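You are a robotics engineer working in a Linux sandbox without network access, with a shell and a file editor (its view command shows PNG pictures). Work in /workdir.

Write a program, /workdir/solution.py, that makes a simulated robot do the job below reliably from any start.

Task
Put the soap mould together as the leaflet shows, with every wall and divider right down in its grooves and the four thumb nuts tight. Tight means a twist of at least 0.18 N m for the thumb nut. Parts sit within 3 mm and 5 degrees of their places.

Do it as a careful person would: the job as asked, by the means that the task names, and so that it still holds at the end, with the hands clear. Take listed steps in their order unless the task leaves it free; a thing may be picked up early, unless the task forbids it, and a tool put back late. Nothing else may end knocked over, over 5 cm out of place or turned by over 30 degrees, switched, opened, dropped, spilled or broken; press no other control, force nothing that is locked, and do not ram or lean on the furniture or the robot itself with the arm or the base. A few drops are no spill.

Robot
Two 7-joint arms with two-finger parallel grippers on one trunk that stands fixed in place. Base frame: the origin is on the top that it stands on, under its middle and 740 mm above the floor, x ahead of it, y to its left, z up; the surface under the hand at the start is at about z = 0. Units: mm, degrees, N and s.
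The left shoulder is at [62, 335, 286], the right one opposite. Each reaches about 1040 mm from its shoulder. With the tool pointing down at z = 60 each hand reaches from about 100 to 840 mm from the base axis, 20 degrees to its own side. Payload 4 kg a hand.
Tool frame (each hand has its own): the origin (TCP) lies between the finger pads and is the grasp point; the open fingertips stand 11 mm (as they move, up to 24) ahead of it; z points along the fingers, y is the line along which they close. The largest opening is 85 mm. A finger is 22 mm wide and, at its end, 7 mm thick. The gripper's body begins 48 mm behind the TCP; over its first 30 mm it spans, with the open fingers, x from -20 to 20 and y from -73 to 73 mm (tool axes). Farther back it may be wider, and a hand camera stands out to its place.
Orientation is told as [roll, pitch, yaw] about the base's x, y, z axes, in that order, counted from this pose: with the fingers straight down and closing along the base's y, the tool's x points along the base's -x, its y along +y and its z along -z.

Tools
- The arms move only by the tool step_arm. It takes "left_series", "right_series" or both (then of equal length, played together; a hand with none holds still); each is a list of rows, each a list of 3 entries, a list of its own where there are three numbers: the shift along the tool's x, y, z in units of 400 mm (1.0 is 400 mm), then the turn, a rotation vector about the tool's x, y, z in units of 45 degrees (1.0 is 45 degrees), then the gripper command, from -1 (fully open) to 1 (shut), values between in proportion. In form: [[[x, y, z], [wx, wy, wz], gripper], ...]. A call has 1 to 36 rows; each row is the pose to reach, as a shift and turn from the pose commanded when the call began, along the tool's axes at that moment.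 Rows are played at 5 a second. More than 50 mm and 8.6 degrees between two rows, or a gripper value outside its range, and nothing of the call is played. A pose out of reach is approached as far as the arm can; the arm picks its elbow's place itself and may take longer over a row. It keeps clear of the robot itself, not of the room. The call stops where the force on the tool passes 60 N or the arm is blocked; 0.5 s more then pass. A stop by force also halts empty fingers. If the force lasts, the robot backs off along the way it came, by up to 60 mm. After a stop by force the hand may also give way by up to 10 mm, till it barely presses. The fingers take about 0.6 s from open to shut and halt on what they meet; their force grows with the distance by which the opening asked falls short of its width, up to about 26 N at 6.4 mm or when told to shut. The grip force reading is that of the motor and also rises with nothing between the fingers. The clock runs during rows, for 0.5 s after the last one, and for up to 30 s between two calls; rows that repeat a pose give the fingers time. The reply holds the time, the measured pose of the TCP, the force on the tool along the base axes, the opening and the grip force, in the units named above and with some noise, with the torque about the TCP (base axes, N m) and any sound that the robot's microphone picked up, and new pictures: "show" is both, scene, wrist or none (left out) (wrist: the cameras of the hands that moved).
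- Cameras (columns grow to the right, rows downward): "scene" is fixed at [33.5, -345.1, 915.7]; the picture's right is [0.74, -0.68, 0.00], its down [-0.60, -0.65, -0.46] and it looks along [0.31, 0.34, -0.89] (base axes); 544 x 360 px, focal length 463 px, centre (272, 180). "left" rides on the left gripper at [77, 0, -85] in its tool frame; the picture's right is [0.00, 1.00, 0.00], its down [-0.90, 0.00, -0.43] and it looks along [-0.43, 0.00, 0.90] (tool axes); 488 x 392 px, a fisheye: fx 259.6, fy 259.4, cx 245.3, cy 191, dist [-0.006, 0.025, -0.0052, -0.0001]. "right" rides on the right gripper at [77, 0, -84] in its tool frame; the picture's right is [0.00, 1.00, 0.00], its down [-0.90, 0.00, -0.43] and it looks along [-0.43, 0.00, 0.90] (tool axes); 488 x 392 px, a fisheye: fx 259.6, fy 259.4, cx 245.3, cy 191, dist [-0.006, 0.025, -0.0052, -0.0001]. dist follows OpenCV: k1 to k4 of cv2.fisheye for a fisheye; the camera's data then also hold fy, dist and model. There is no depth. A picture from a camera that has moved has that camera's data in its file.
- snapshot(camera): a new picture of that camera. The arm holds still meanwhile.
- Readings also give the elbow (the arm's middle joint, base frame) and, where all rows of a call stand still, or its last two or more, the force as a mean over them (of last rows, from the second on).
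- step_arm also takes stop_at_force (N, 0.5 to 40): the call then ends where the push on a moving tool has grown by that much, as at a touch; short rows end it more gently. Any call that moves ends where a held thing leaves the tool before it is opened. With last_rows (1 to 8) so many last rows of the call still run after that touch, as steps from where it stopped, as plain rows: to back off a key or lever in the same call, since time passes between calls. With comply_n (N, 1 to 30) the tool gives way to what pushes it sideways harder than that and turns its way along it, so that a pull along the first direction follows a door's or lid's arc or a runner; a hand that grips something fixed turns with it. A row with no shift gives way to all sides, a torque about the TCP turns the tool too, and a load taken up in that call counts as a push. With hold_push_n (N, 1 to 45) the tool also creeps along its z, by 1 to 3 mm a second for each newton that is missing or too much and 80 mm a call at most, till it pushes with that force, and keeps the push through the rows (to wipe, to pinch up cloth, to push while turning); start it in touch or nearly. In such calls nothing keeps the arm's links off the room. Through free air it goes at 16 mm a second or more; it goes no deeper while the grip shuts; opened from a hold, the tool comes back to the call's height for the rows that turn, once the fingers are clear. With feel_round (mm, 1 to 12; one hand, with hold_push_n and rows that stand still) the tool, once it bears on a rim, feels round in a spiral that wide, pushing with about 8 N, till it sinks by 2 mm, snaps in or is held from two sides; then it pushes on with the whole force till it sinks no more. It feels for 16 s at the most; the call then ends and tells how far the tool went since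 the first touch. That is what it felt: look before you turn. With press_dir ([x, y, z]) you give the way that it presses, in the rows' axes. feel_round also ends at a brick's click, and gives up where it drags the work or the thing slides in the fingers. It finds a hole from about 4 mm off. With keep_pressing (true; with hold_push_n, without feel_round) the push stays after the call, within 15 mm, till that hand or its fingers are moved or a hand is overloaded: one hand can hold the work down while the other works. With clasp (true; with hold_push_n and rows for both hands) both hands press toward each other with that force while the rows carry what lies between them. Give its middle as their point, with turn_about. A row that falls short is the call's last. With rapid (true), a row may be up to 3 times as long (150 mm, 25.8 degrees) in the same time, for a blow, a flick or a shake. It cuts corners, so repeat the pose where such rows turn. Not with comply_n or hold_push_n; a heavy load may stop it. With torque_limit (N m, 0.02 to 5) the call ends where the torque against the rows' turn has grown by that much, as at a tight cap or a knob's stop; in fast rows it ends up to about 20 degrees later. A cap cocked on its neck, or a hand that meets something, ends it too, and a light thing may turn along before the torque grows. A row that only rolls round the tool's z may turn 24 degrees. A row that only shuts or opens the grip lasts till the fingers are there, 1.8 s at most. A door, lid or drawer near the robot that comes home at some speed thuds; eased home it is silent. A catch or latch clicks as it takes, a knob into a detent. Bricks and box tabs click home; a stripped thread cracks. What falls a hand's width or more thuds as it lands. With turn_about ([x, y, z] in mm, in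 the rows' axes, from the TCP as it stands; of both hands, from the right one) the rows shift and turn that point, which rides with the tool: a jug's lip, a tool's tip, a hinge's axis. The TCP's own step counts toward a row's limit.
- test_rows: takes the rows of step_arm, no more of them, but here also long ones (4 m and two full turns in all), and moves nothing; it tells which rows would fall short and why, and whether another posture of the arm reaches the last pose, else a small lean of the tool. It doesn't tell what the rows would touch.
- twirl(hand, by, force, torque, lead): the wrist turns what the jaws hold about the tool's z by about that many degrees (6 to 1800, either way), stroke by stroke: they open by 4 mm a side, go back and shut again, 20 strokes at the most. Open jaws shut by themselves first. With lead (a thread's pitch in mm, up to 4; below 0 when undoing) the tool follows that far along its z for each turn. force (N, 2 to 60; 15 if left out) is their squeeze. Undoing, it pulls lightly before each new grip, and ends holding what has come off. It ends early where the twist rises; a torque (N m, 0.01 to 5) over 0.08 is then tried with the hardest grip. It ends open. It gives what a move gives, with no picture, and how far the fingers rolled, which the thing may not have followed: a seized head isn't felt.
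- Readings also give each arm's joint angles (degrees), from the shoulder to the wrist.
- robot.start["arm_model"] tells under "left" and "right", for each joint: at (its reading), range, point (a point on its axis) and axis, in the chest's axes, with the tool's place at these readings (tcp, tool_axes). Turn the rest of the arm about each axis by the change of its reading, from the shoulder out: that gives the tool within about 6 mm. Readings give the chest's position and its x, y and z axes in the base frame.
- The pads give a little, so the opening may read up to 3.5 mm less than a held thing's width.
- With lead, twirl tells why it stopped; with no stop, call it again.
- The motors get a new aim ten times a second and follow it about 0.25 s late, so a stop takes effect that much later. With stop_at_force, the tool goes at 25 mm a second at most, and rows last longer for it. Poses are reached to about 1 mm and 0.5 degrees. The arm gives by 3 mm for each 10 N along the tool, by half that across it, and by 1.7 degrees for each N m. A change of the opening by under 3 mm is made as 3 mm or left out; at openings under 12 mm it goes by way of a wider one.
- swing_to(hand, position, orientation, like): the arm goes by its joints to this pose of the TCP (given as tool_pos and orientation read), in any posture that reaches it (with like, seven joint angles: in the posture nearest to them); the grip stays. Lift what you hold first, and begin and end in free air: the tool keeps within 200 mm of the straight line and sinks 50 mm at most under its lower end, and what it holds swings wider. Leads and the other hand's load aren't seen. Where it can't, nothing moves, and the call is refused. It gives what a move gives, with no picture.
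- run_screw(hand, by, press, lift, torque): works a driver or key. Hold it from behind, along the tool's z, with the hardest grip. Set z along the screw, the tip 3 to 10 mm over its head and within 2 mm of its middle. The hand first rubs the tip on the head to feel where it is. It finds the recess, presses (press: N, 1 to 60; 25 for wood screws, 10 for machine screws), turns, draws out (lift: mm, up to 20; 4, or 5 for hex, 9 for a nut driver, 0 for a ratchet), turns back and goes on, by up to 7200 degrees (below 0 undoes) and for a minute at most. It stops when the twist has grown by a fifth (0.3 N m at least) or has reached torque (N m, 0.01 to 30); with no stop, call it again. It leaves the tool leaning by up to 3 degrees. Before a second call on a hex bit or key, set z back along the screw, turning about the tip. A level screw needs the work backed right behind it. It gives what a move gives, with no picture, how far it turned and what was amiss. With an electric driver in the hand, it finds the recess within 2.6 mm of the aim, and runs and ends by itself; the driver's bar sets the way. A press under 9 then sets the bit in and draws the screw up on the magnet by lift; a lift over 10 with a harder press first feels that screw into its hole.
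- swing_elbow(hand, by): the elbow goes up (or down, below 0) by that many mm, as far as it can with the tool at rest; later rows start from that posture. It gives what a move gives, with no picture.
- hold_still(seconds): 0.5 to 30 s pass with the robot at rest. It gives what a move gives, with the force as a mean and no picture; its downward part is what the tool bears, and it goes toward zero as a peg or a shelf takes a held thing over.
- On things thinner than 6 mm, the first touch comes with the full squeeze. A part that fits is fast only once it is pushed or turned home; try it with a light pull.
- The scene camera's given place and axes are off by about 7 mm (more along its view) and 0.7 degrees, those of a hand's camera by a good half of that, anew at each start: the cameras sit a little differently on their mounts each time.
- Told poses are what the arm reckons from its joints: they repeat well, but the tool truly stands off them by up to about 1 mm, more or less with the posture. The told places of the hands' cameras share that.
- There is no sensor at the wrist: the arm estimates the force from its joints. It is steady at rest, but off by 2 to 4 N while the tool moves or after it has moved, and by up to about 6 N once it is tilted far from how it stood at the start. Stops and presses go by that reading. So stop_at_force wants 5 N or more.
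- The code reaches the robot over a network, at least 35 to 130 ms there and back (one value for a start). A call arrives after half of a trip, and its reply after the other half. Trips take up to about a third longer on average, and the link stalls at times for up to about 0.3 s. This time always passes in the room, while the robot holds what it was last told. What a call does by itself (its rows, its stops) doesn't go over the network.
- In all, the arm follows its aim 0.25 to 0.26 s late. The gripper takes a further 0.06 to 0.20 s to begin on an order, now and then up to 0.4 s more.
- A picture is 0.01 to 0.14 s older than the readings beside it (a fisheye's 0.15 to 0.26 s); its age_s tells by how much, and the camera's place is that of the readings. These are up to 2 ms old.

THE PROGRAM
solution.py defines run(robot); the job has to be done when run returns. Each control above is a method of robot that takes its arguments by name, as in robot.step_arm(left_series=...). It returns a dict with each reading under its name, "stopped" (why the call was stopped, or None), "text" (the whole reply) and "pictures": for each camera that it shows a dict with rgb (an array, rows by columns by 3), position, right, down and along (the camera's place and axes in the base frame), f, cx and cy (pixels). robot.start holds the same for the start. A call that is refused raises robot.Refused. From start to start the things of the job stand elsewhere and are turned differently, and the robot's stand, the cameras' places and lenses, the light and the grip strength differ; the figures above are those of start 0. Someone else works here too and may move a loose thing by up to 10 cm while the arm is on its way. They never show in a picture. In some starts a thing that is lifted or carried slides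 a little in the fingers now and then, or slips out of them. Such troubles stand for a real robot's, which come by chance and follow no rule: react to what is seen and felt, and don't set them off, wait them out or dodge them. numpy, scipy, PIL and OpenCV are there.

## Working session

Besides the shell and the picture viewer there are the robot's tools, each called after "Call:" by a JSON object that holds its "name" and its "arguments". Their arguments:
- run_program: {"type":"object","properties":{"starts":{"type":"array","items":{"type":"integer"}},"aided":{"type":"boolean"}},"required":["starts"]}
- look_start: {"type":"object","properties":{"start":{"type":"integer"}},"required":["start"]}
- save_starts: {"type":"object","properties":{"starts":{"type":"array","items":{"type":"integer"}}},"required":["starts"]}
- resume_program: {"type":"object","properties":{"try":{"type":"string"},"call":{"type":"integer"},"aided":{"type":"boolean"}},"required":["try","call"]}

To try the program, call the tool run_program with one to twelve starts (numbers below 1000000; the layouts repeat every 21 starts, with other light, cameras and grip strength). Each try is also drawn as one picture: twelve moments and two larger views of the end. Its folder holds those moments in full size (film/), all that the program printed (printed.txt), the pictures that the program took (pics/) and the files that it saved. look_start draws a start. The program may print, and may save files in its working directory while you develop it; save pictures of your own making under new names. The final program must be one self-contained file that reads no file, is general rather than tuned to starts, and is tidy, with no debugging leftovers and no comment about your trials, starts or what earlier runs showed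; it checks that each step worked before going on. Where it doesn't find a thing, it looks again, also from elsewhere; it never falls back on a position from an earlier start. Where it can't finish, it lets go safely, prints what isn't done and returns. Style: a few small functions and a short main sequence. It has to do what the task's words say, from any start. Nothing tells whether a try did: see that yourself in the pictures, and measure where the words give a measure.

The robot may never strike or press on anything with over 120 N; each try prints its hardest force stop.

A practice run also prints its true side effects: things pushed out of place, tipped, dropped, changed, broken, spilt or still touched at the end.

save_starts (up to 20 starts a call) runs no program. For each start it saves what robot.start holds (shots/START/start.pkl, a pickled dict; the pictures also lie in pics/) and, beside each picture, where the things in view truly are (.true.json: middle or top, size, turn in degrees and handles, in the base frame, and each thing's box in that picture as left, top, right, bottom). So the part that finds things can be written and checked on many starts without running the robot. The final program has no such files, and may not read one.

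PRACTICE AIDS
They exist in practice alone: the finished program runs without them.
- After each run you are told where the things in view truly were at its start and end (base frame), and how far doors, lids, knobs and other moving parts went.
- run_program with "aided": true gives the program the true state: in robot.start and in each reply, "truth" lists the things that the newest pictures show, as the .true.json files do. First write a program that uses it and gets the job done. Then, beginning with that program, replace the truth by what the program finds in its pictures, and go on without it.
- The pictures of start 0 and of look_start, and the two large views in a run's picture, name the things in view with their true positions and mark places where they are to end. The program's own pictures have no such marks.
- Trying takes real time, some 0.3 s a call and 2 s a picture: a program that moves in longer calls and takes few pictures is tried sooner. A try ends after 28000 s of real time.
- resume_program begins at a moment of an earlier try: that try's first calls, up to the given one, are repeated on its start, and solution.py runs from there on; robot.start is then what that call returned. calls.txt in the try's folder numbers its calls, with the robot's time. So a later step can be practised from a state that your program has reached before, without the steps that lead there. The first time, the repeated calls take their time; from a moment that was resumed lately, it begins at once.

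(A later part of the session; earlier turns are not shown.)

```bash
cd /workdir && cat src/c_vision.py src/d_hand.py
```

```text
# ---------------------------------------------------------------- finding things in pictures

class View:
    """A picture from a hand's camera."""

    def __init__(self, picture, hand):
        self.data, self.hand, self.rgb = picture, hand, picture["rgb"]
        self.told = camera_pose(picture)
        self.tool, self.opening = self.told @ inv(hand.camera), hand.opening

    @property
    def pose(self):
        return self.told @ self.hand.mount

    def spread(self, angle):
        return angle * np.polyval([*self.data["dist"][::-1], 1], angle ** 2).astype(angle.dtype)

    def pixels(self, points):
        """Where points that are given in the camera's axes fall in the picture."""
        r = np.hypot(points[..., 0], points[..., 1]) + 1e-6
        gain = self.spread(np.arctan2(r, points[..., 2])) / r
        d = self.data
        return np.stack([d["f"] * gain * points[..., 0] + d["cx"], d["fy"] * gain * points[..., 1] + d["cy"]], -1)

    def project(self, points):
        return self.pixels(apply(inv(self.pose), points))

    def rays(self, pixels):
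        xy = (pixels - [self.data["cx"], self.data["cy"]]) / [self.data["f"], self.data["fy"]]
        r, table = norm(xy, axis=-1, keepdims=True) + 1e-9, np.linspace(0, 1.5, 150)
        angle = np.interp(r, self.spread(table), table)
        return np.concatenate([xy / r * np.sin(angle), np.cos(angle)], -1) @ self.pose[:3, :3].T

    def inside(self, pixels):
        off = pixels - np.float32(self.rgb.shape[1::-1]) / 2
        return (abs(off[..., 0]) < self.rgb.shape[1] / 2 - 5) & (abs(off[..., 1]) < self.rgb.shape[0] / 2 - 5) & ((off ** 2).sum(-1) < 275 ** 2)

    def cast(self, rays, solids):
        """How many of its own lengths each ray goes before it meets a solid or the hand."""
        nearest = np.full(len(rays), np.inf)
        for shape, T in [*solids, (gripper(self.opening), self.tool)]:
            eye, local = apply(inv(T), self.pose[:3, 3]), (rays @ T[:3, :3] + 1e-9).T
            for low, high in shape.boxes:
                a, b = (low + 0.3 - eye)[:, None] / local, (high - 0.3 - eye)[:, None] / local
                near, far = np.minimum(a, b).max(0), np.maximum(a, b).min(0)
                nearest = np.where((0 < near) & (near < far), np.minimum(near, nearest), nearest)
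        return nearest

    def depths(self, solids):
        """The distance to the solids, for each block of 4 x 4 pixels."""
        grid = np.stack(np.meshgrid(np.arange(1.5, self.rgb.shape[1], 4), np.arange(1.5, self.rgb.shape[0], 4)), -1)
        return self.cast(self.rays(grid).reshape(-1, 3), solids).reshape(grid.shape[:2])

    def tints(self):
        r, g, b = np.log(cv2.GaussianBlur(self.rgb.astype(np.float32), (0, 0), 0.6) + 4).transpose(2, 0, 1)
        return np.stack([r - g, g - b, g], -1)

    @cached_property
    def colours(self):
        """For each colour, how well each pixel has it (0 to 255). In glare, pixels may be redder than they look."""
        tints = self.tints() - self.hand.board_tint
        glare = (self.rgb > 243) * np.float32([0.25, 0.3, 0.3])
        misses = [(np.maximum(low - tints - glare, tints - high) / [0.05, 0.06, 0.2]).max(-1) for low, high in COLOURS]
        misses[BRASS] = np.minimum(misses[BRASS], np.maximum(misses[SHINE], 0.25))
        return np.uint8(255 * np.clip(1 - np.array(misses[:SHINE]), 0, 1))

    @cached_property
    def outlines(self):
        """Which pixels lie on an edge, and which way the edge runs."""
        smooth = cv2.GaussianBlur(self.rgb.astype(np.float32), (0, 0), 0.8)
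        dx, dy = (cv2.Sobel(smooth, cv2.CV_32F, i, 1 - i) for i in (1, 0))
        channel = (dx ** 2 + dy ** 2).argmax(-1)[..., None]
        dx, dy = (np.take_along_axis(d, channel, -1)[..., 0] for d in (dx, dy))
        return cv2.Canny(np.int16(dx), np.int16(dy), 22, 40, L2gradient=True) > 0, np.float16(np.arctan2(dx, -dy) % np.pi)

    @cached_property
    def edge_gaps(self):
        """For eight directions, the distance (in eighths of a pixel) to the nearest edge that runs that way."""
        edge, angle = self.outlines
        others = [~edge | (abs((angle - k * np.pi / 8 + np.pi / 2) % np.pi - np.pi / 2) > 0.33) for k in range(8)]
        return np.uint8([np.minimum(8 * cv2.distanceTransform(np.uint8(o), cv2.DIST_L2, 3), 255) for o in others])

    def trace(self, points, directions, reach):
        """The edge nearest to each point, to a fraction of a pixel: its place, its normal and its strength."""
        start = self.project(points)
        along = self.project(points + directions) - start
        along /= norm(along, axis=1, keepdims=True) + 1e-9
        across = along[:, ::-1] * [-1, 1]
        steps = np.arange(-reach - 1, reach + 1.01, 0.25)
        lines = [np.float32(start[:, None] + across[:, None] * steps[:, None] + k * along[:, None]) for k in (-1.2, 0, 1.2)]
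        profile = sum(cv2.remap(np.float32(self.rgb), line, None, cv2.INTER_CUBIC) for line in lines) / 3
        slope, steps = norm(profile[:, 4:] - profile[:, :-4], axis=2), steps[3:-3]
        before, here, after = slope[:, :-2], slope[:, 1:-1], slope[:, 2:]
        peaks = here * (here >= before) * (here >= after)
        best = np.arange(len(points)), (peaks * np.exp(-0.5 * (steps / reach) ** 2)).argmax(1)
        offset = steps[best[1]] + np.clip(0.125 * (before - after)[best] / ((before - 2 * here + after)[best] - 1e-9), -0.25, 0.25)
        return start + across * offset[:, None], across, peaks[best]


def camera_pose(picture):
    T = at(*picture["position"])
    T[:3, :3] = Rotation.from_matrix(np.transpose([picture[axis] for axis in ("right", "down", "along")])).as_matrix()
    return T


def face_widths(edges, eyes):
    """How wide, in pixels, the two faces at each edge point look from each eye; below zero for a face turned away."""
    sight = eyes[..., None, :] - edges[:, 0]
    scale = 260 / (sight ** 2).sum(-1)
    return (sight * edges[:, 2]).sum(-1) * scale, (sight * edges[:, 3]).sum(-1) * scale


def match(shape, T, view, reach, solids):
    """The shape's edge points that are in sight, the edges found near them, and how far to trust each."""
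    points, eye = apply(T, shape.edges[:, 0]), view.pose[:3, 3]
    widths = np.array(face_widths(shape.edges, apply(inv(T), eye)))
    seen = (widths.max(0) > 0) & view.inside(view.project(points))
    seen[seen] = view.cast(points[seen] - eye, [(shape, T), *solids]) > 0.995
    if not seen.any():
        return np.zeros((0, 3)), np.zeros((0, 2)), np.zeros((0, 2)), np.zeros(0), np.zeros(0)
    found, across, strength = view.trace(points[seen], shape.edges[seen, 1] @ T[:3, :3].T / 4, reach)
    crowded = ((widths > 0.5) & (widths < 2.5)).any(0)[seen]
    return shape.edges[seen, 0], found, across, np.where(crowded, 0.2, 1.0), np.clip((strength - 3) / 12, 0, 1)


def robust_solve(residuals, weights, spread, scale):
    x = np.zeros(len(spread))
    start = residuals(x)
    slopes = np.stack([(residuals(0.01 * e) - start) / 0.01 for e in np.eye(len(x))], 1)
    prior = np.diag(np.maximum(spread, 1e-5) ** -2.0)
    for _ in range(8):
        w = weights / (1 + ((start + slopes @ x) / scale) ** 2)
        x = -np.linalg.solve(slopes.T @ (slopes * w[:, None]) + prior, slopes.T @ (w * start))
    return x, start + slopes @ x


def fit(shape, T, views, spread, solids=(), reaches=(3, 2, 1.5), calibrate=False):
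    """Fits the pose, and if asked the camera's mount too, to the edges. Also tells what share of them was found."""
    hand, quality = views[0].hand, 0.0
    for reach in reaches:
        found = [match(shape, T, view, reach, solids) for view in views]
        trust, strength = (np.concatenate([m[i] for m in found]) for i in (3, 4))
        if len(trust) < 8:
            return T, 0.0

        def residuals(x):
            moved = [inv(view.pose @ twist(x[6:])) @ T @ twist(x[:6]) for view in views]
            return np.concatenate([((view.pixels(apply(M, m[0])) - m[1]) * m[2]).sum(1) for view, M, m in zip(views, moved, found)])

        x, left = robust_solve(residuals, trust * strength, np.r_[spread, np.repeat([5.0, 1.0], 3) * calibrate], reach / 4)
        T, quality = T @ twist(x[:6]), np.average(strength * (abs(left) < 0.8), weights=trust)
        if calibrate:
            hand.mount = hand.mount @ twist(x[6:])
    return T, quality


def likeness(shape, poses, views, depths, blur, count=100):
    """How well the shape's edges and colours show at each pose: up to 1, and below 0 for poses that are belied."""
    if len(poses) > 1000:
        return np.concatenate([likeness(shape, some, views, depths, blur, count) for some in np.array_split(poses, 2)])
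    length = np.cumsum(norm(shape.edges[:, 1], axis=1) ** 0.7)
    chosen = np.unique(np.searchsorted(length, np.linspace(0, length[-1], count)))
    edges, colours = np.float32(shape.edges[chosen]), shape.colours[chosen]
    widths = norm(edges[:, 2:], axis=2, keepdims=True)
    inset = (edges[:, 2:] / widths * np.minimum(3, widths[:, ::-1] / 2)).sum(1)
    points = np.concatenate([edges[:, 0], edges[:, 0] + edges[:, 1], edges[:, 0] - inset])
    total, seen = np.zeros((2, len(poses)))
    for view, depth in zip(views, depths):
        away = distance(view.pose, poses)
        i = np.flatnonzero(away < 600)
        local = np.float32(inv(view.pose) @ poses[i])
        turn, shift = local[:, :3, :3], local[:, None, :3, 3]
        spots = points @ turn.swapaxes(1, 2) + shift
        pixel, ahead, inner = np.split(view.pixels(spots), 3, axis=1)
        outer = pixel + (pixel - inner) * 3 / (norm(pixel - inner, axis=2, keepdims=True) + 1e-6)
        faces = np.array(face_widths(edges, -(shift @ turn)[:, 0]))
        visible, border = (faces.max(0) > 0) & view.inside(pixel) & view.inside(inner), faces.min(0) < 0
        (u, v), (iu, iv), (ou, ov) = (np.moveaxis((p * visible[..., None] + 0.5).astype(int), -1, 0) for p in (pixel, inner, outer))
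        visible &= norm(spots[:, :len(edges)], axis=2) < depth[v // 4, u // 4] - 2
        way = np.rint(np.arctan2(ahead[..., 1] - pixel[..., 1], ahead[..., 0] - pixel[..., 0]) * 8 / np.pi).astype(int) % 8
        edge = 1 / (1 + (view.edge_gaps[way, v, u] / (8 * blur)) ** 2)
        colour, beyond = view.colours[colours, iv, iu] / 255, (view.colours[colours, ov, ou] > 200) & border
        weight = visible * np.where(border, 1.0, 0.4) * (350 / np.maximum(away[i, None], 250)) ** 3
        total[i] += (weight * (0.5 * colour + edge * (0.3 + 0.9 * colour) - 0.3 * beyond - 0.7)).sum(1)
        seen[i] += weight.sum(1)
    return total / (seen + 0.1 * len(edges))


def best_of(shape, options, views, depths, blur):
    """The likeliest pose in each row of a table, and its score."""
    scores = likeness(shape, options.reshape(-1, 4, 4), views, depths, blur).reshape(options.shape[:2])
    return options[np.arange(len(options)), scores.argmax(1)], scores.max(1)


def climb(shape, poses, views, depths, spread, rounds=12, tries=40):
    """Improves each pose by random steps that get smaller."""
    for blur, scale in zip(np.geomspace(4, 1.2, rounds), np.geomspace(1, 0.15, rounds)):
        size = (len(poses), tries, 6)
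        steps = RANDOM.normal(size=size) * RANDOM.choice([0, 0.25, 1], size) * spread * scale
        steps[:, 0] = 0
        poses, scores = best_of(shape, poses[:, None] @ twist(steps), views, depths, blur)
    return poses, scores


def refine(shape, T, views, solids, spread):
    """The pose near T (or near one of several) that fits the pictures best, and the share of its edges that were found."""
    poses, scores = climb(shape, np.tile(T, (4, 1, 1)), views, [view.depths(solids) for view in views], np.array(spread))
    return fit(shape, poses[scores.argmax()], views, spread, solids)


def guesses(shape, view, depth, stances):
    """Turns and shifts each stance so that one of its edges lies along an edge in the picture next to its colour."""
    edge, angle = view.outlines
    v, u = np.nonzero(edge & (cv2.dilate(view.colours[shape.colour], np.ones((5, 5))) > 200))
    pixels = np.c_[u, v]
    rays = view.rays(pixels)
    floor = view.pose[:3, 3] + rays * (view.pose[2, 3] / np.maximum(-rays[:, 2:], 0.01))
    usable = np.flatnonzero(view.inside(pixels) & (depth[v // 4, u // 4] > 100) & (norm(floor - view.pose[:3, 3], axis=1) < 1.5 * view.pose[2, 3]))
    if not len(usable):
        return stances[:0]
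    i = RANDOM.choice(usable, len(stances))
    edges = RANDOM.choice(shape.edges[shape.colours == shape.colour], len(stances)) @ stances[:, :3, :3].swapaxes(1, 2)
    point, way = edges[:, 0] + stances[:, :3, 3], np.float32(angle[v[i], u[i]])
    here, ahead = (view.pose[:3, 3] + r * (point[:, 2:] - view.pose[2, 3]) / r[:, 2:] for r in (rays[i], view.rays(pixels[i] + np.c_[np.cos(way), np.sin(way)])))
    yaw = np.degrees(np.arctan2(*(ahead - here).T[1::-1]) - np.arctan2(*edges[:, 1].T[1::-1])) + RANDOM.choice([0, 180], len(i))
    return twist(np.c_[here, np.zeros((len(i), 2)), yaw]) @ twist(np.c_[-point, np.zeros((len(i), 3))]) @ stances


def standing(shape, count=4000):
    """Stances of a part as it is laid out, and how far a guess at its pose may be off."""
    height = 19 if shape is BAR else BOARD_Z
    return np.tile(at(z=height + shape.size[2] / 2), (count, 1, 1)), np.array([shape.size[0] / 12 + 2, 3, 0, 0, 0, 400 / shape.size[0]])


def tumbled(shape, count=16000):
    """Stances of a part that has fallen: on any side, level or leaning, on the table, the board or the mould."""
    leaning, reach = RANDOM.random(count) < 0.5, 400 / shape.size[0]
    roll = RANDOM.choice([0, 90, -90, 180], count) + leaning * RANDOM.uniform(-45, 45, count)
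    pitch = leaning * (RANDOM.random(count) < 0.6) * RANDOM.normal(0, 5 * reach if shape is not NUT else 0, count)
    stances = twist(np.outer(pitch, np.eye(6)[4])) @ twist(np.outer(roll, np.eye(6)[3]))
    floors = [0, BOARD_Z, BOARD_Z, BOARD_Z, 20, RIM_Z, 50, 71]
    stances[:, 2, 3] = RANDOM.choice(floors, count) - shape.lowest(stances)
    return stances, np.array([shape.size[0] / 12 + 2, 4, 4, 12, reach, reach])


def distinct(shape, poses, count):
    """The first poses that differ clearly from one another."""
    marks, chosen = apply(poses, np.diag([0, 0, 20]) if shape is NUT else np.diag(shape.size / 2)), []
    free = np.ones(len(poses), bool)
    while free.any() and len(chosen) < count:
        chosen.append(free.argmax())
        free &= norm(marks - marks[chosen[-1]], axis=2).max(1) > 15
    return poses[chosen]


def search(shape, views, solids, stances, spread, near, count=1, seeds=()):
    """Up to count poses of the shape among the known solids, with their scores. Near tells which poses may be."""
    def possible(poses, depth):
        others = solids + [(shape, T) for T, _ in found]
        return near(poses) & (clearance(shape.boxes[:1], poses, others) > -depth)

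    found, depths = [], [view.depths(solids) for view in views]
    slides = [at(x=share * shape.size[0]) for share in np.linspace(-0.5, 0.5, 81)]
    poses = np.concatenate([guesses(shape, view, depth, part) for view, depth, part in zip(views, depths, np.array_split(stances, len(views)))])
    poses = np.array([*seeds, *poses[near(poses)]]).reshape(-1, 4, 4)
    poses = poses[np.argsort(-likeness(shape, poses, views, depths, 4, 40))[:800 * count]]
    while len(found) < count and len(poses := poses[possible(poses, 6)]):
        best, _ = climb(shape, np.array([*seeds, *distinct(shape, poses, 12)]), views, depths, spread, 6)
        best, _ = best_of(shape, combined(best, slides), views, depths, 2.5)
        best, scores = climb(shape, best, views, depths, np.r_[4, spread[1:]], 10)
        scores -= ~possible(best, 3)
        found.append((best[scores.argmax()], scores.max()))
    return found


def find_board(views):
    """The board is the rectangle round the blue that shows at its height."""
    grid = np.stack(np.meshgrid(np.arange(0, 800, 4.0), np.arange(-600, 700, 4.0), [BOARD_Z]), -1)[:, :, 0]
    blue, seen = np.zeros((2, *grid.shape[:2]))
    for view in views:
        pixel, sight = view.project(grid), view.pose[:3, 3] - grid
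        visible = view.inside(pixel) & (sight[..., 2] > 0.6 * norm(sight, axis=2))
        u, v = np.moveaxis((pixel * visible[..., None] + 0.5).astype(int), -1, 0)
        visible &= np.isinf(view.depths([])[v // 4, u // 4])
        blue, seen = blue + visible * view.colours[BLUE, v, u] / 255, seen + visible
    mask = cv2.morphologyEx(np.uint8(blue > 0.4 * seen), cv2.MORPH_OPEN, np.ones((3, 3)))
    _, labels, stats, _ = cv2.connectedComponentsWithStats(cv2.morphologyEx(mask, cv2.MORPH_CLOSE, np.ones((13, 13))))
    middle, size, yaw = cv2.minAreaRect(np.float32(grid[labels == 1 + stats[1:, 4].argmax()][:, :2]))
    half = np.r_[size, 0] / 2 + [2, 2, BOARD_Z / 2]
    return Thing(Shape("board", 2 * half, BLUE, [(-half, half)]), at(*middle, BOARD_Z / 2, yaw))


def board_tint(views):
    tints = np.concatenate([view.tints()[:200:4, ::4].reshape(-1, 3) for view in views])
    return np.median(tints[(tints[:, 0] < -0.04) & (tints[:, 2] > 3.7)], 0)


def notches_seen(shape, T, views, solids):
    """How many more of a plate's notch edges show where this pose has them than do not."""
    votes = 0.0
    for view in views:
        points, found, across, _, strength = match(shape, T, view, 2, solids)
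        near = abs(((view.project(apply(T, points)) - found) * across).sum(1)) < 1.2
        votes += (2 * strength * near - 1)[(abs(points) > shape.size / 2 - 0.1).sum(1) < 2].sum()
    return votes
# ---------------------------------------------------------------- moving a hand

class Mishap(Exception):
    """A step did not work, and is to be tried again."""


class Hand:
    """An arm with its gripper and camera. While it holds a part, grip is the tool's pose in that part's axes."""

    def __init__(self, robot, side):
        self.robot, self.side, self.sense = robot, side, 1 if side == "left" else -1
        self.shoulder = np.add(robot.start["chest position"], robot.start["arm_model"][side]["point"][1])
        self.rest = at(380, 460 * self.sense, 280, 180) @ DOWN
        self.width, self.part, self.grip, self.misses = 85.0, None, None, 0
        self.mount, self.board_tint = np.eye(4), None
        self.read(robot.start)
        self.camera = inv(self.pose) @ camera_pose(robot.start["pictures"][side])

    def read(self, reply):
        """Takes in a reply, and tells why the call was stopped, if it was."""
        self.pose = at(*reply[self.side + "_tool_pos"])
        self.pose[:3, :3] = Rotation.from_euler("xyz", reply[self.side + "_orientation"], degrees=True).as_matrix() @ DOWN[:3, :3]
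        self.opening, self.aim, self.reply = reply[self.side + "_width"], self.pose, reply
        if part := self.part:
            part.pose = self.pose @ inv(self.grip)
            if self.opening < 1.5:
                self.part, part.lost = None, True
                raise Mishap(f"a {part.shape.name} slipped out of the fingers")
        return reply["stopped"]

    def rows(self, poses):
        rows, last = [], np.zeros(3)
        for T in poses:
            shift, turn = np.split(untwist(inv(self.aim) @ T), 2)
            last = min(turn, turn - 360 * turn / (norm(turn) + 1e-9), key=lambda t: norm(t - last))
            rows.append([(shift / 400).tolist(), (last / 45).tolist(), 1 - 2 * self.width / 85])
        return {self.side + "_series": rows}

    def play(self, poses, **options):
        """Runs through the poses, and tells whether it got to the last one."""
        for i in range(0, len(poses), 36):
            stopped = self.read(self.robot.step_arm(**self.rows(poses[i:i + 36]), **options))
            lag = untwist(inv(self.pose) @ poses[i:i + 36][-1])
            if stopped or "out of reach" in self.reply["text"] or norm(lag) > 8:
                return False
            self.aim = self.pose @ twist(0.7 * lag)
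        return True

    def wrist(self, T):
        return T[..., :3, 3] - WRIST * T[..., :3, 2] - self.shoulder

    def facing(self, T):
        """The tool's heading with the wrist in the middle of its range, where the camera faces outward."""
        return np.degrees(np.arctan2(self.wrist(T)[..., 1], self.wrist(T)[..., 0])) + 185 - 10 * self.sense

    def roll(self, T):
        return (self.facing(T) - heading(T @ DOWN) + 180) % 360 - 180

    def strain(self, poses):
        """How awkward each pose is to come down to: 0 at ease, infinite out of reach."""
        stretch = abs(norm([self.wrist(poses), self.wrist(raised(poses, CARRY_Z))], axis=-1) - 483).max(0)
        roll, slant, wrist = abs(self.roll(poses)), tilt(poses @ DOWN), (self.wrist(poses) + self.shoulder)[..., :2]
        room = np.minimum(wrist[..., 0] - 20, norm(wrist - self.shoulder[:2] * [1, -1], axis=-1) - 110)  # from the trunk and the other shoulder
        cost = np.maximum(stretch - 195, 0) / 8 + np.maximum(roll - 110, 0) / 12 + slant / 15 + np.maximum(100 - room, 0) / 20
        return np.where((stretch < 227) & (roll < 155) & (slant < 75) & (room > 0), cost, np.inf)

    def path(self, goals, step=45.0):
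        """Short steps from the present aim through the goals, which keep the wrist within its range."""
        courses = [np.r_[T[:3, 3], lean(T), self.facing(T) - self.roll(T)] for T in (self.aim, *goals)]
        poses = []
        for a, b in zip(courses, courses[1:]):
            count = int(np.ceil(max(norm((b - a)[:3]) / step, (norm((b - a)[3:6]) + abs(b - a)[6]) / 8.2) - 1e-6))
            poses += [twist(c[:6]) @ turned(z=c[6]) @ DOWN for c in np.linspace(a, b, count + 1)[1:]]
        return poses or [goals[-1]]

    def route(self, goal):
        """The way to the goal: over the top of everything, unless the goal is close by."""
        if norm(untwist(inv(self.aim) @ goal)[[0, 1, 3, 4, 5]]) < 12:
            return [goal]
        return [raised(self.aim, CARRY_Z), raised(goal, CARRY_Z), goal]

    def can_reach(self, goal, *further):
        poses = self.path([*self.route(goal), *further])
        rows = self.rows(poses)[self.side + "_series"][::-(len(poses) // 36 + 1)][::-1]
        return "every row is in reach" in self.robot.test_rows(**{self.side + "_series": rows})["text"]

    def move(self, *goals):
        if not self.play([*self.path(goals), goals[-1]]):
            raise Mishap(f"the {self.side} hand did not get where it should")

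    def travel(self, goal):
        self.move(*self.route(goal))

    def creep(self, *goals, step=2, force=7):
        """Moves slowly until the last goal or a touch, and tells how far short of that goal it is."""
        self.play(self.path(goals, step), stop_at_force=force)
        return distance(self.pose, goals[-1])

    def unwind(self):
        """Turns the wrist to the middle of its range."""
        wound = self.sense * self.reply[self.side + "_joint angles"][6]
        self.play([self.aim @ turned(z=angle) for angle in np.linspace(0, -wound, 24)])

    def open(self, width):
        self.width = min(width, 85.0)
        self.play([self.aim])

    def let_go(self):
        self.part = None
        self.open(self.opening + ROOM)

    def rise(self, height=CARRY_Z):
        if self.pose[2, 3] < height - 5:
            self.move(raised(self.aim, height))

    def look(self):
        self.play([self.aim], show="wrist")
        self.aim = self.pose @ twist(untwist(inv(self.pose) @ self.aim).clip(-0.4, 0.4))
        return View(self.reply["pictures"][self.side], self)

    def park(self):
        if distance(self.pose, self.rest) > 10:
            self.travel(self.rest)
```

```bash
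cd /workdir && cat src/e_bench.py src/f_plan.py
```

```text
# ---------------------------------------------------------------- knowing what is where

class Bench:
    """The two hands, and what has been seen of the board, the mould and the loose parts."""

    def __init__(self, robot):
        self.hands = Hand(robot, "left"), Hand(robot, "right")
        self.board, self.mould, self.stands, self.parts = None, Thing(mould_base(), None), [], []
        self.setbacks = 0

    def other(self, hand):
        return self.hands[hand is self.hands[0]]

    def solids(self, but=None):
        return [thing for thing in (TABLE, self.board, self.mould, *self.stands, *self.parts) if thing is not but and not thing.lost]

    def covers(self, poses):
        """Which poses lie on the board, or on the table beside it or in front of it."""
        return (abs(apply(inv(at(x=-75) @ self.board.pose), poses[:, :3, 3])) < self.board.shape.size / 2 + 70)[:, :2].all(1)


def look_from(bench, hand, poses):
    bench.other(hand).park()
    hand.width = hand.width if hand.part else 85.0
    views = []
    for pose in poses:
        hand.play(hand.path(hand.route(pose)))
        views.append(hand.look())
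    return views


def survey(bench):
    """Pictures of the whole bench from above, from other places after a setback."""
    views = []
    for hand, rows in zip(bench.hands, (range(120, 481, 90), range(30, -331, -90))):
        shift = RANDOM.uniform(-1, 1, 4) * [20, 40, 30, 25] * bool(bench.setbacks)
        stops = [at(*shift + [325 + 75 * (-1) ** i * hand.sense, y, 280, 180]) @ DOWN for i, y in enumerate(rows)]
        views += look_from(bench, hand, stops)
        if hand.board_tint is None:
            hand.board_tint = board_tint(views[-len(stops):])
    return views


def look_around(bench, thing):
    """Pictures of the place where the thing was last seen, from several sides."""
    x, y = thing.pose[:2, 3]
    hand = min(bench.hands, key=lambda hand: (hand.part is None, (y - 100) * -hand.sense))
    stops = [at(max(x + dx, 250), y + dy, 240, 180) @ DOWN for dx, dy in ((-110, -90), (10, -70), (10, 70), (-110, 90))]
    return look_from(bench, hand, stops[::hand.sense])


def find_mould(bench, views):
    """Searches the pictures for the mould, which looks much the same turned end for end."""
    mould, spread = bench.mould, np.array([10, 10, 0, 0, 0, 4])
    found = search(mould.shape, views, [], np.tile(at(z=RIM_Z), (3000, 1, 1)), spread, bench.covers)
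    if not found or found[0][1] < 0:
        raise Mishap("the mould is not in sight")
    before = np.eye(4) if mould.pose is None else mould.pose
    mould.pose = min(found[0][0] @ mould.shape.twins, key=lambda T: abs(heading(inv(before) @ T)))


def calibrate(bench, hand):
    """Finds how the camera sits on its mount, from pictures of the base with the wrist turned several ways."""
    mould, stops = bench.mould, []
    for roll, y, z in ((-60, 20, 190), (0, 90, 150), (60, 0, 150), (120, 40, 190)):
        above = at(mould.pose[0, 3], mould.pose[1, 3] + y * hand.sense, z)
        stops.append(above @ turned(z=hand.facing(above @ DOWN) - roll * hand.sense) @ DOWN)
    views = look_from(bench, hand, stops)
    hand.mount = np.eye(4)
    pose = fit(mould.shape, mould.pose, views, (20, 20, 0, 0, 0, 10), reaches=(12, 8, 5, 3, 2, 1.5), calibrate=True)[0]
    if min(fit(mould.shape, pose, [view], np.zeros(6), reaches=[1.5])[1] for view in views) < 0.75:
        hand.mount = np.eye(4)
        raise Mishap("the pictures of the base do not agree")
    mould.pose = pose


def follow_mould(bench, views, solids):
    """Measures the mould's place anew. If it has been moved, looks for it, and the step begins again."""
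    mould = bench.mould
    pose, quality = fit(mould.shape, mould.pose, views, (3, 3, 0, 0, 0, 1), solids, (6, 4, 3, 2, 1.5))
    if quality < 0.6:
        pose, quality = refine(mould.shape, mould.pose, views, solids, (8, 8, 0, 0, 0, 3))
    if quality < 0.5:
        find_mould(bench, survey(bench) if bench.setbacks % 2 else look_around(bench, mould))
        raise Mishap("the mould was not where it had been")
    mould.pose = pose


def right_way_up(shape, T, before):
    """Walls and bars look the same upside down. One that lies on its side is taken not to have swung end for end."""
    if shape not in (*WALLS, BAR):
        return T
    return max(T, T @ turned(y=180), key=lambda P: P[2, 2] + 0.7 * P[:3, 0] @ before[:3, 0])


def find_parts(bench, shape, views, count):
    """Up to count parts of this shape that are not known yet: as they were laid out or, failing that, fallen."""
    found = []
    for fallen in (False, True)[shape is NUT:]:
        if len(found) < count:
            stances = tumbled(shape) if fallen else standing(shape)
            poses = search(shape, views, bench.solids() + found, *stances, bench.covers, count - len(found))
            found += [Thing(shape, T, fallen) for T, score in poses if score > 0.1]
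    return found


def take_stock(bench):
    """Finds the board, the base and the parts, and calibrates both cameras."""
    for hand in bench.hands:
        hand.unwind()
    views = survey(bench)
    bench.board = find_board(views)
    find_mould(bench, views)
    for hand in bench.hands[::-1]:
        calibrate(bench, hand)
    bench.parts = []
    for shape, slots in STEPS:
        bench.parts += find_parts(bench, shape, views, len(slots))
    bench.stands = [Thing(stand(p.shape), p.pose) for p in bench.parts if p.shape in (*DIVIDERS, BAR) and not p.fallen]


def seek(bench, shape):
    """A part of this shape. One that is lost is looked for where it was last seen, and then everywhere."""
    lost = [part for part in bench.parts if part.lost]
    known = [part for part in bench.parts if part.shape is shape and not part.lost]
    if known and not lost:
        return known[0]
    bench.parts = [part for part in bench.parts if not part.lost]
    found = find_parts(bench, shape, look_around(bench, lost[0]), 1) if lost else []
    found = found or find_parts(bench, shape, survey(bench), 1)
    if not found:
        raise Mishap(f"a {shape.name} is not in sight")
    if lost:
        found[0].pose = right_way_up(shape, found[0].pose, lost[0].pose)
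    bench.parts.insert(0, found[0])
    return found[0]


def settle(shape, T, views, solids):
    """Lays a part that is nearly level quite level, on what is under it, if the pictures bear that out."""
    up = np.eye(3)[abs(T[2, :3]).argmax()] * np.sign(T[2, :3])
    level = T @ twist(np.r_[0, 0, 0, np.degrees(np.cross(up, T[2, :3]))])
    level = level @ twist(np.r_[0, 0, 0, np.degrees(np.cross(up, level[2, :3]))])
    floor = min((0, BOARD_Z, RIM_Z - 6, RIM_Z), key=lambda z: abs(z - shape.lowest(level)))
    free = 1 - abs(up)
    level, quality = fit(shape, at(z=floor - shape.lowest(level)) @ level, views, np.r_[3 * free, 2 - 2 * free], solids, (6, 4, 3, 2, 1.5))
    return level if quality > fit(shape, T, views, np.zeros(6), solids, [1.5])[1] - 0.06 else T


def measure(part, T, views, solids, spread):
    """Like refine, but also tries a plate with its notches on the other side."""
    shape, ways = part.shape, [refine(part.shape, T, views, solids, np.r_[4, spread[1:]])]
    if shape not in WALLS and not (part.fallen and shape in DIVIDERS):
        return ways[0]
    ways.append(fit(shape, ways[0][0] @ turned(x=180), views, np.minimum(spread, 3), solids))
    return ways[int(notches_seen(shape, ways[1][0], views, solids) > notches_seen(shape, ways[0][0], views, solids) + 3)]


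def relocate(bench, part, views):
    """Measures a loose part's pose from close by, also if it has been shifted."""
    (shape, before), solids = part, bench.solids(part)
    stances, spread = tumbled(shape) if part.fallen else standing(shape)
    ways = [measure(part, before, views, solids, spread)]
    if ways[0][1] < 0.7:
        stances[::2] = at(*-before[:2, 3]) @ before
        found = search(shape, views, solids, stances, spread, lambda poses: distance(poses, before) < 130, 2, [before])
        ways += [measure(part, T, views, solids, spread) for T, score in found if score > 0]
    pose, quality = max(ways, key=lambda way: way[1])
    if quality < 0.62 - 0.02 * bench.setbacks:
        part.lost = True
        raise Mishap(f"the {shape.name} is not where it was")
    pose = right_way_up(shape, pose, before)
    part.pose = settle(shape, pose, views, solids) if part.fallen else pose
# ---------------------------------------------------------------- choosing grips and places

def nut_grip(pitch=0, bite=8):
    return at(z=2.5) @ turned(y=pitch) @ DOWN @ at(z=bite - fingertips(27))


def plate_grips(shape, side):
    """Grips from the top (side 0), by the edges or from below. Those from the top are best in the middle."""
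    width, height = shape.size[1:] if side % 180 == 0 else shape.size[:0:-1]
    deepest = min(LET_GO.get(shape, 33) - 1, height - 0.8)
    shifts = [x for x in range(-68, 69, 17) if abs(x) < shape.size[0] / 2 - 12]
    for flip, shift, pitch, share in product((0, 180)[:3 - len(shape.twins)], shifts, (0, 8, -8, 16, -16, 28, -28), (1, 0.7)):
        tips = turned(x=side) @ turned(z=flip) @ at(x=shift, z=height / 2 - share * deepest) @ turned(y=pitch) @ DOWN
        yield tips @ at(z=-fingertips(width)), width, abs(abs(shift) - 51 * bool(side)) / 6 + abs(pitch) / 5 + 10 * (1 - share) + abs(side) / 3


def grips(shape):
    """Ways to hold the shape: the tool's poses in its axes, the widths between the fingers, and how poor each way is."""
    if shape is NUT:
        ways = [(nut_grip(pitch, bite), 27, abs(pitch) / 6 + (8 - bite) / 2) for pitch, bite in product(range(-180, 180, 15), (8, 5, 2.5))]
    else:
        ways = [way for side in (0, 90, -90, 180) for way in plate_grips(shape, side)]
    return map(np.array, zip(*ways))


def crowding(poses, widths, solids, costs):
    """Adds to the costs where a hand comes near the solids. They become infinite where it would touch."""
    costs, widths = np.array(costs), np.broadcast_to(widths, poses.shape[:-2])
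    for width in np.unique(widths):
        i, boxes = (widths == width) & np.isfinite(costs), gripper(width, ROOM).boxes
        margin = clearance(boxes, poses[i] @ at(z=-6), solids)
        costs[i] += np.where(clearance(boxes, poses[i], solids) > 0.3, np.maximum(6 - margin, 0) ** 2 / 6, np.inf)
    return costs


def effort(hand, poses):
    """The cost of getting to each pose, and of being there."""
    return hand.strain(poses) + distance(poses, hand.pose) / 150 + abs(hand.roll(poses) - hand.roll(hand.pose)) / 90


def best_in_reach(bench, hands, poses, costs, back=0):
    """The cheapest hand and pose that can be reached. After setbacks chance has a say, so that other ways get tried."""
    costs = np.array(costs) + RANDOM.random(np.shape(costs)) * max(bench.setbacks - 1, 0)
    for _ in range(40):
        h, *i = best = np.unravel_index(costs.argmin(), costs.shape)
        if np.isinf(costs[best]):
            break
        hand, pose = hands[h], poses[best[1:]]
        bench.other(hand).park()
        if hand.can_reach(pose @ at(z=-back), pose):
            return hand, *i
        costs[h] += 5 * np.exp(-norm(hand.wrist(poses) - hand.wrist(pose), axis=-1) / 80 - abs(hand.roll(poses) - hand.roll(pose)) / 90)
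        costs[best] = np.inf
    return None


def placing(bench, hand, part, slots, holds, widths):
    """The poses that the part may take in the mould, and for each of them and each grip the cost of putting it there."""
    seats = combined(slots, part.shape.twins).reshape(-1, 4, 4)
    poses = combined(at(z=LET_GO.get(part.shape, 0)) @ bench.mould.pose @ seats, holds)
    costs = np.where(tilt(poses @ DOWN) < 31, hand.strain(poses) + abs(hand.roll(poses)) / 100, np.inf)
    return seats, crowding(poses, widths, bench.solids(part), costs)


def rest_stances(shape):
    """The ways in which a part can be set down, and how poor each is. A nut that leans a little rights itself."""
    tilts, drops = np.array([*product((0, 15, -15, 90, -90), (1, 5))] if shape is NUT else [*product((0, 90, -90, 180), [1])]).T
    stances = [turned(y=a) if shape is NUT else turned(x=a) for a in tilts]
    return np.array([at(z=drop - shape.lowest(T)) @ T for T, drop in zip(stances, drops)]), abs(tilts) / 5 + 2 * (drops - 1)


def rated_grips(bench, hand, part, slots):
    """The grips, at a high cost if this hand cannot put the part in place with them, and more if it cannot even stand it up."""
    holds, widths, flaws = grips(part.shape)
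    stances, awkward = rest_stances(part.shape)
    resting = combined(stances, holds)
    resting = crowding(resting, widths, [TABLE], np.where(tilt(resting @ DOWN) < 55, awkward[:, None], np.inf)).min(0).clip(0, 20)
    return holds, widths, flaws + np.minimum(placing(bench, hand, part, slots, holds, widths)[1].min(0), 30 + resting)


def choose_pick(bench, part, slots):
    """The hand, the grip and the width for picking the part up."""
    costs = []
    for hand in bench.hands:
        holds, widths, flaws = rated_grips(bench, hand, part, slots)
        poses = combined(part.pose @ part.shape.twins, holds)
        costs.append(crowding(poses, widths, bench.solids(part), np.where(tilt(poses @ DOWN) < 55, flaws + effort(hand, poses), np.inf)))
    if not (best := best_in_reach(bench, bench.hands, poses, costs, HOVER)):
        bench.parts.sort(key=lambda other: other is part)
        raise Mishap(f"no hand can get at the {part.shape.name}")
    hand, twin, i = best
    part.pose = part.pose @ part.shape.twins[twin]
    return hand, holds[i], widths[i]


def choose_seat(bench, hand, slots):
    """The pose in the mould that the held part is to take, if the hand can put it into any of the slots."""
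    seats, costs = placing(bench, hand, hand.part, slots, [hand.grip], hand.opening)
    poses = bench.mould.pose @ seats @ hand.grip
    best = best_in_reach(bench, [hand], poses, [costs[:, 0] + effort(hand, poses)])
    return best and seats[best[1]]


def choose_spot(bench, hand):
    """A tool pose that sets the held part down on a free part of the board."""
    shape, (x, y, _) = hand.part.shape, bench.board.shape.size / 2 - 25
    stances, flaws = rest_stances(shape)
    spots = raised(bench.board.pose, BOARD_Z) @ twist(RANDOM.uniform(-1, 1, (2500, 6)) * [x, y, 0, 0, 0, 180])
    others = [thing for thing in bench.solids(hand.part) if thing not in (TABLE, bench.board)]
    spots = spots[clearance(shape.boxes[:1], spots, others) > 30][:250]
    regrips = combined(spots, twist([untwist(T) / np.repeat([1, 2], 3) for T in stances]) @ DOWN @ at(z=-25))
    access = [crowding(T, shape.size[1], others, either.strain(T)) for either in bench.hands for T in (regrips, regrips @ turned(z=180))]
    poses = combined(spots, stances @ hand.grip)
    costs = crowding(poses, hand.opening, bench.solids(hand.part), flaws + effort(hand, poses) + 2 * np.min(access, 0).clip(0, 10))
    if not (best := best_in_reach(bench, [hand], poses, [costs])):
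        raise Mishap(f"there is no place to set the {shape.name} down")
    return poses[best[1:]]


def choose_meeting(bench, giver, slots):
    """The giver's pose, and the taker's grip and width, for passing the part over with the hands in a V."""
    taker, part = bench.other(giver), giver.part
    holds, widths, costs = rated_grips(bench, taker, part, slots)
    holds, (widths, costs) = combined(part.shape.twins, holds).reshape(-1, 4, 4), np.tile([widths, costs], len(part.shape.twins))
    apart = (holds @ at(z=-WRIST) - giver.grip @ at(z=-WRIST))[:, :3, 3]
    costs = np.where(abs(norm(apart, axis=1) - 400) < 120, costs, np.inf)
    costs = crowding(holds, widths, [(gripper(giver.opening, ROOM), giver.grip)], costs)
    chosen = np.argsort(costs)[:15]
    frames = np.tile(np.eye(4), (len(chosen), 1, 1))
    for frame, i in zip(frames, chosen):
        turn = Rotation.align_vectors([apart[i] * taker.sense, -holds[i, :3, 2] - giver.grip[:3, 2]], [(0, 1, 0), (0, 0, 1)])[0]
        frame[:3] = np.c_[turn.as_matrix(), (holds[i] + giver.grip)[:3, 3] / 2]
    places = [at(x, 0, 230, yaw) @ turned(x=roll) for x, yaw, roll in product((380, 450), range(-40, 41, 20), (-15, 0, 15))]
    poses = combined(places, inv(frames))
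    costs = costs[chosen] + giver.strain(poses @ giver.grip) + taker.strain(poses @ holds[chosen])
    if not (best := best_in_reach(bench, [giver], poses @ giver.grip, [costs])):
        raise Mishap(f"the {part.shape.name} cannot be passed to the other hand")
    return poses[best[1:]] @ giver.grip, holds[chosen[best[2]]], widths[chosen[best[2]]]
```

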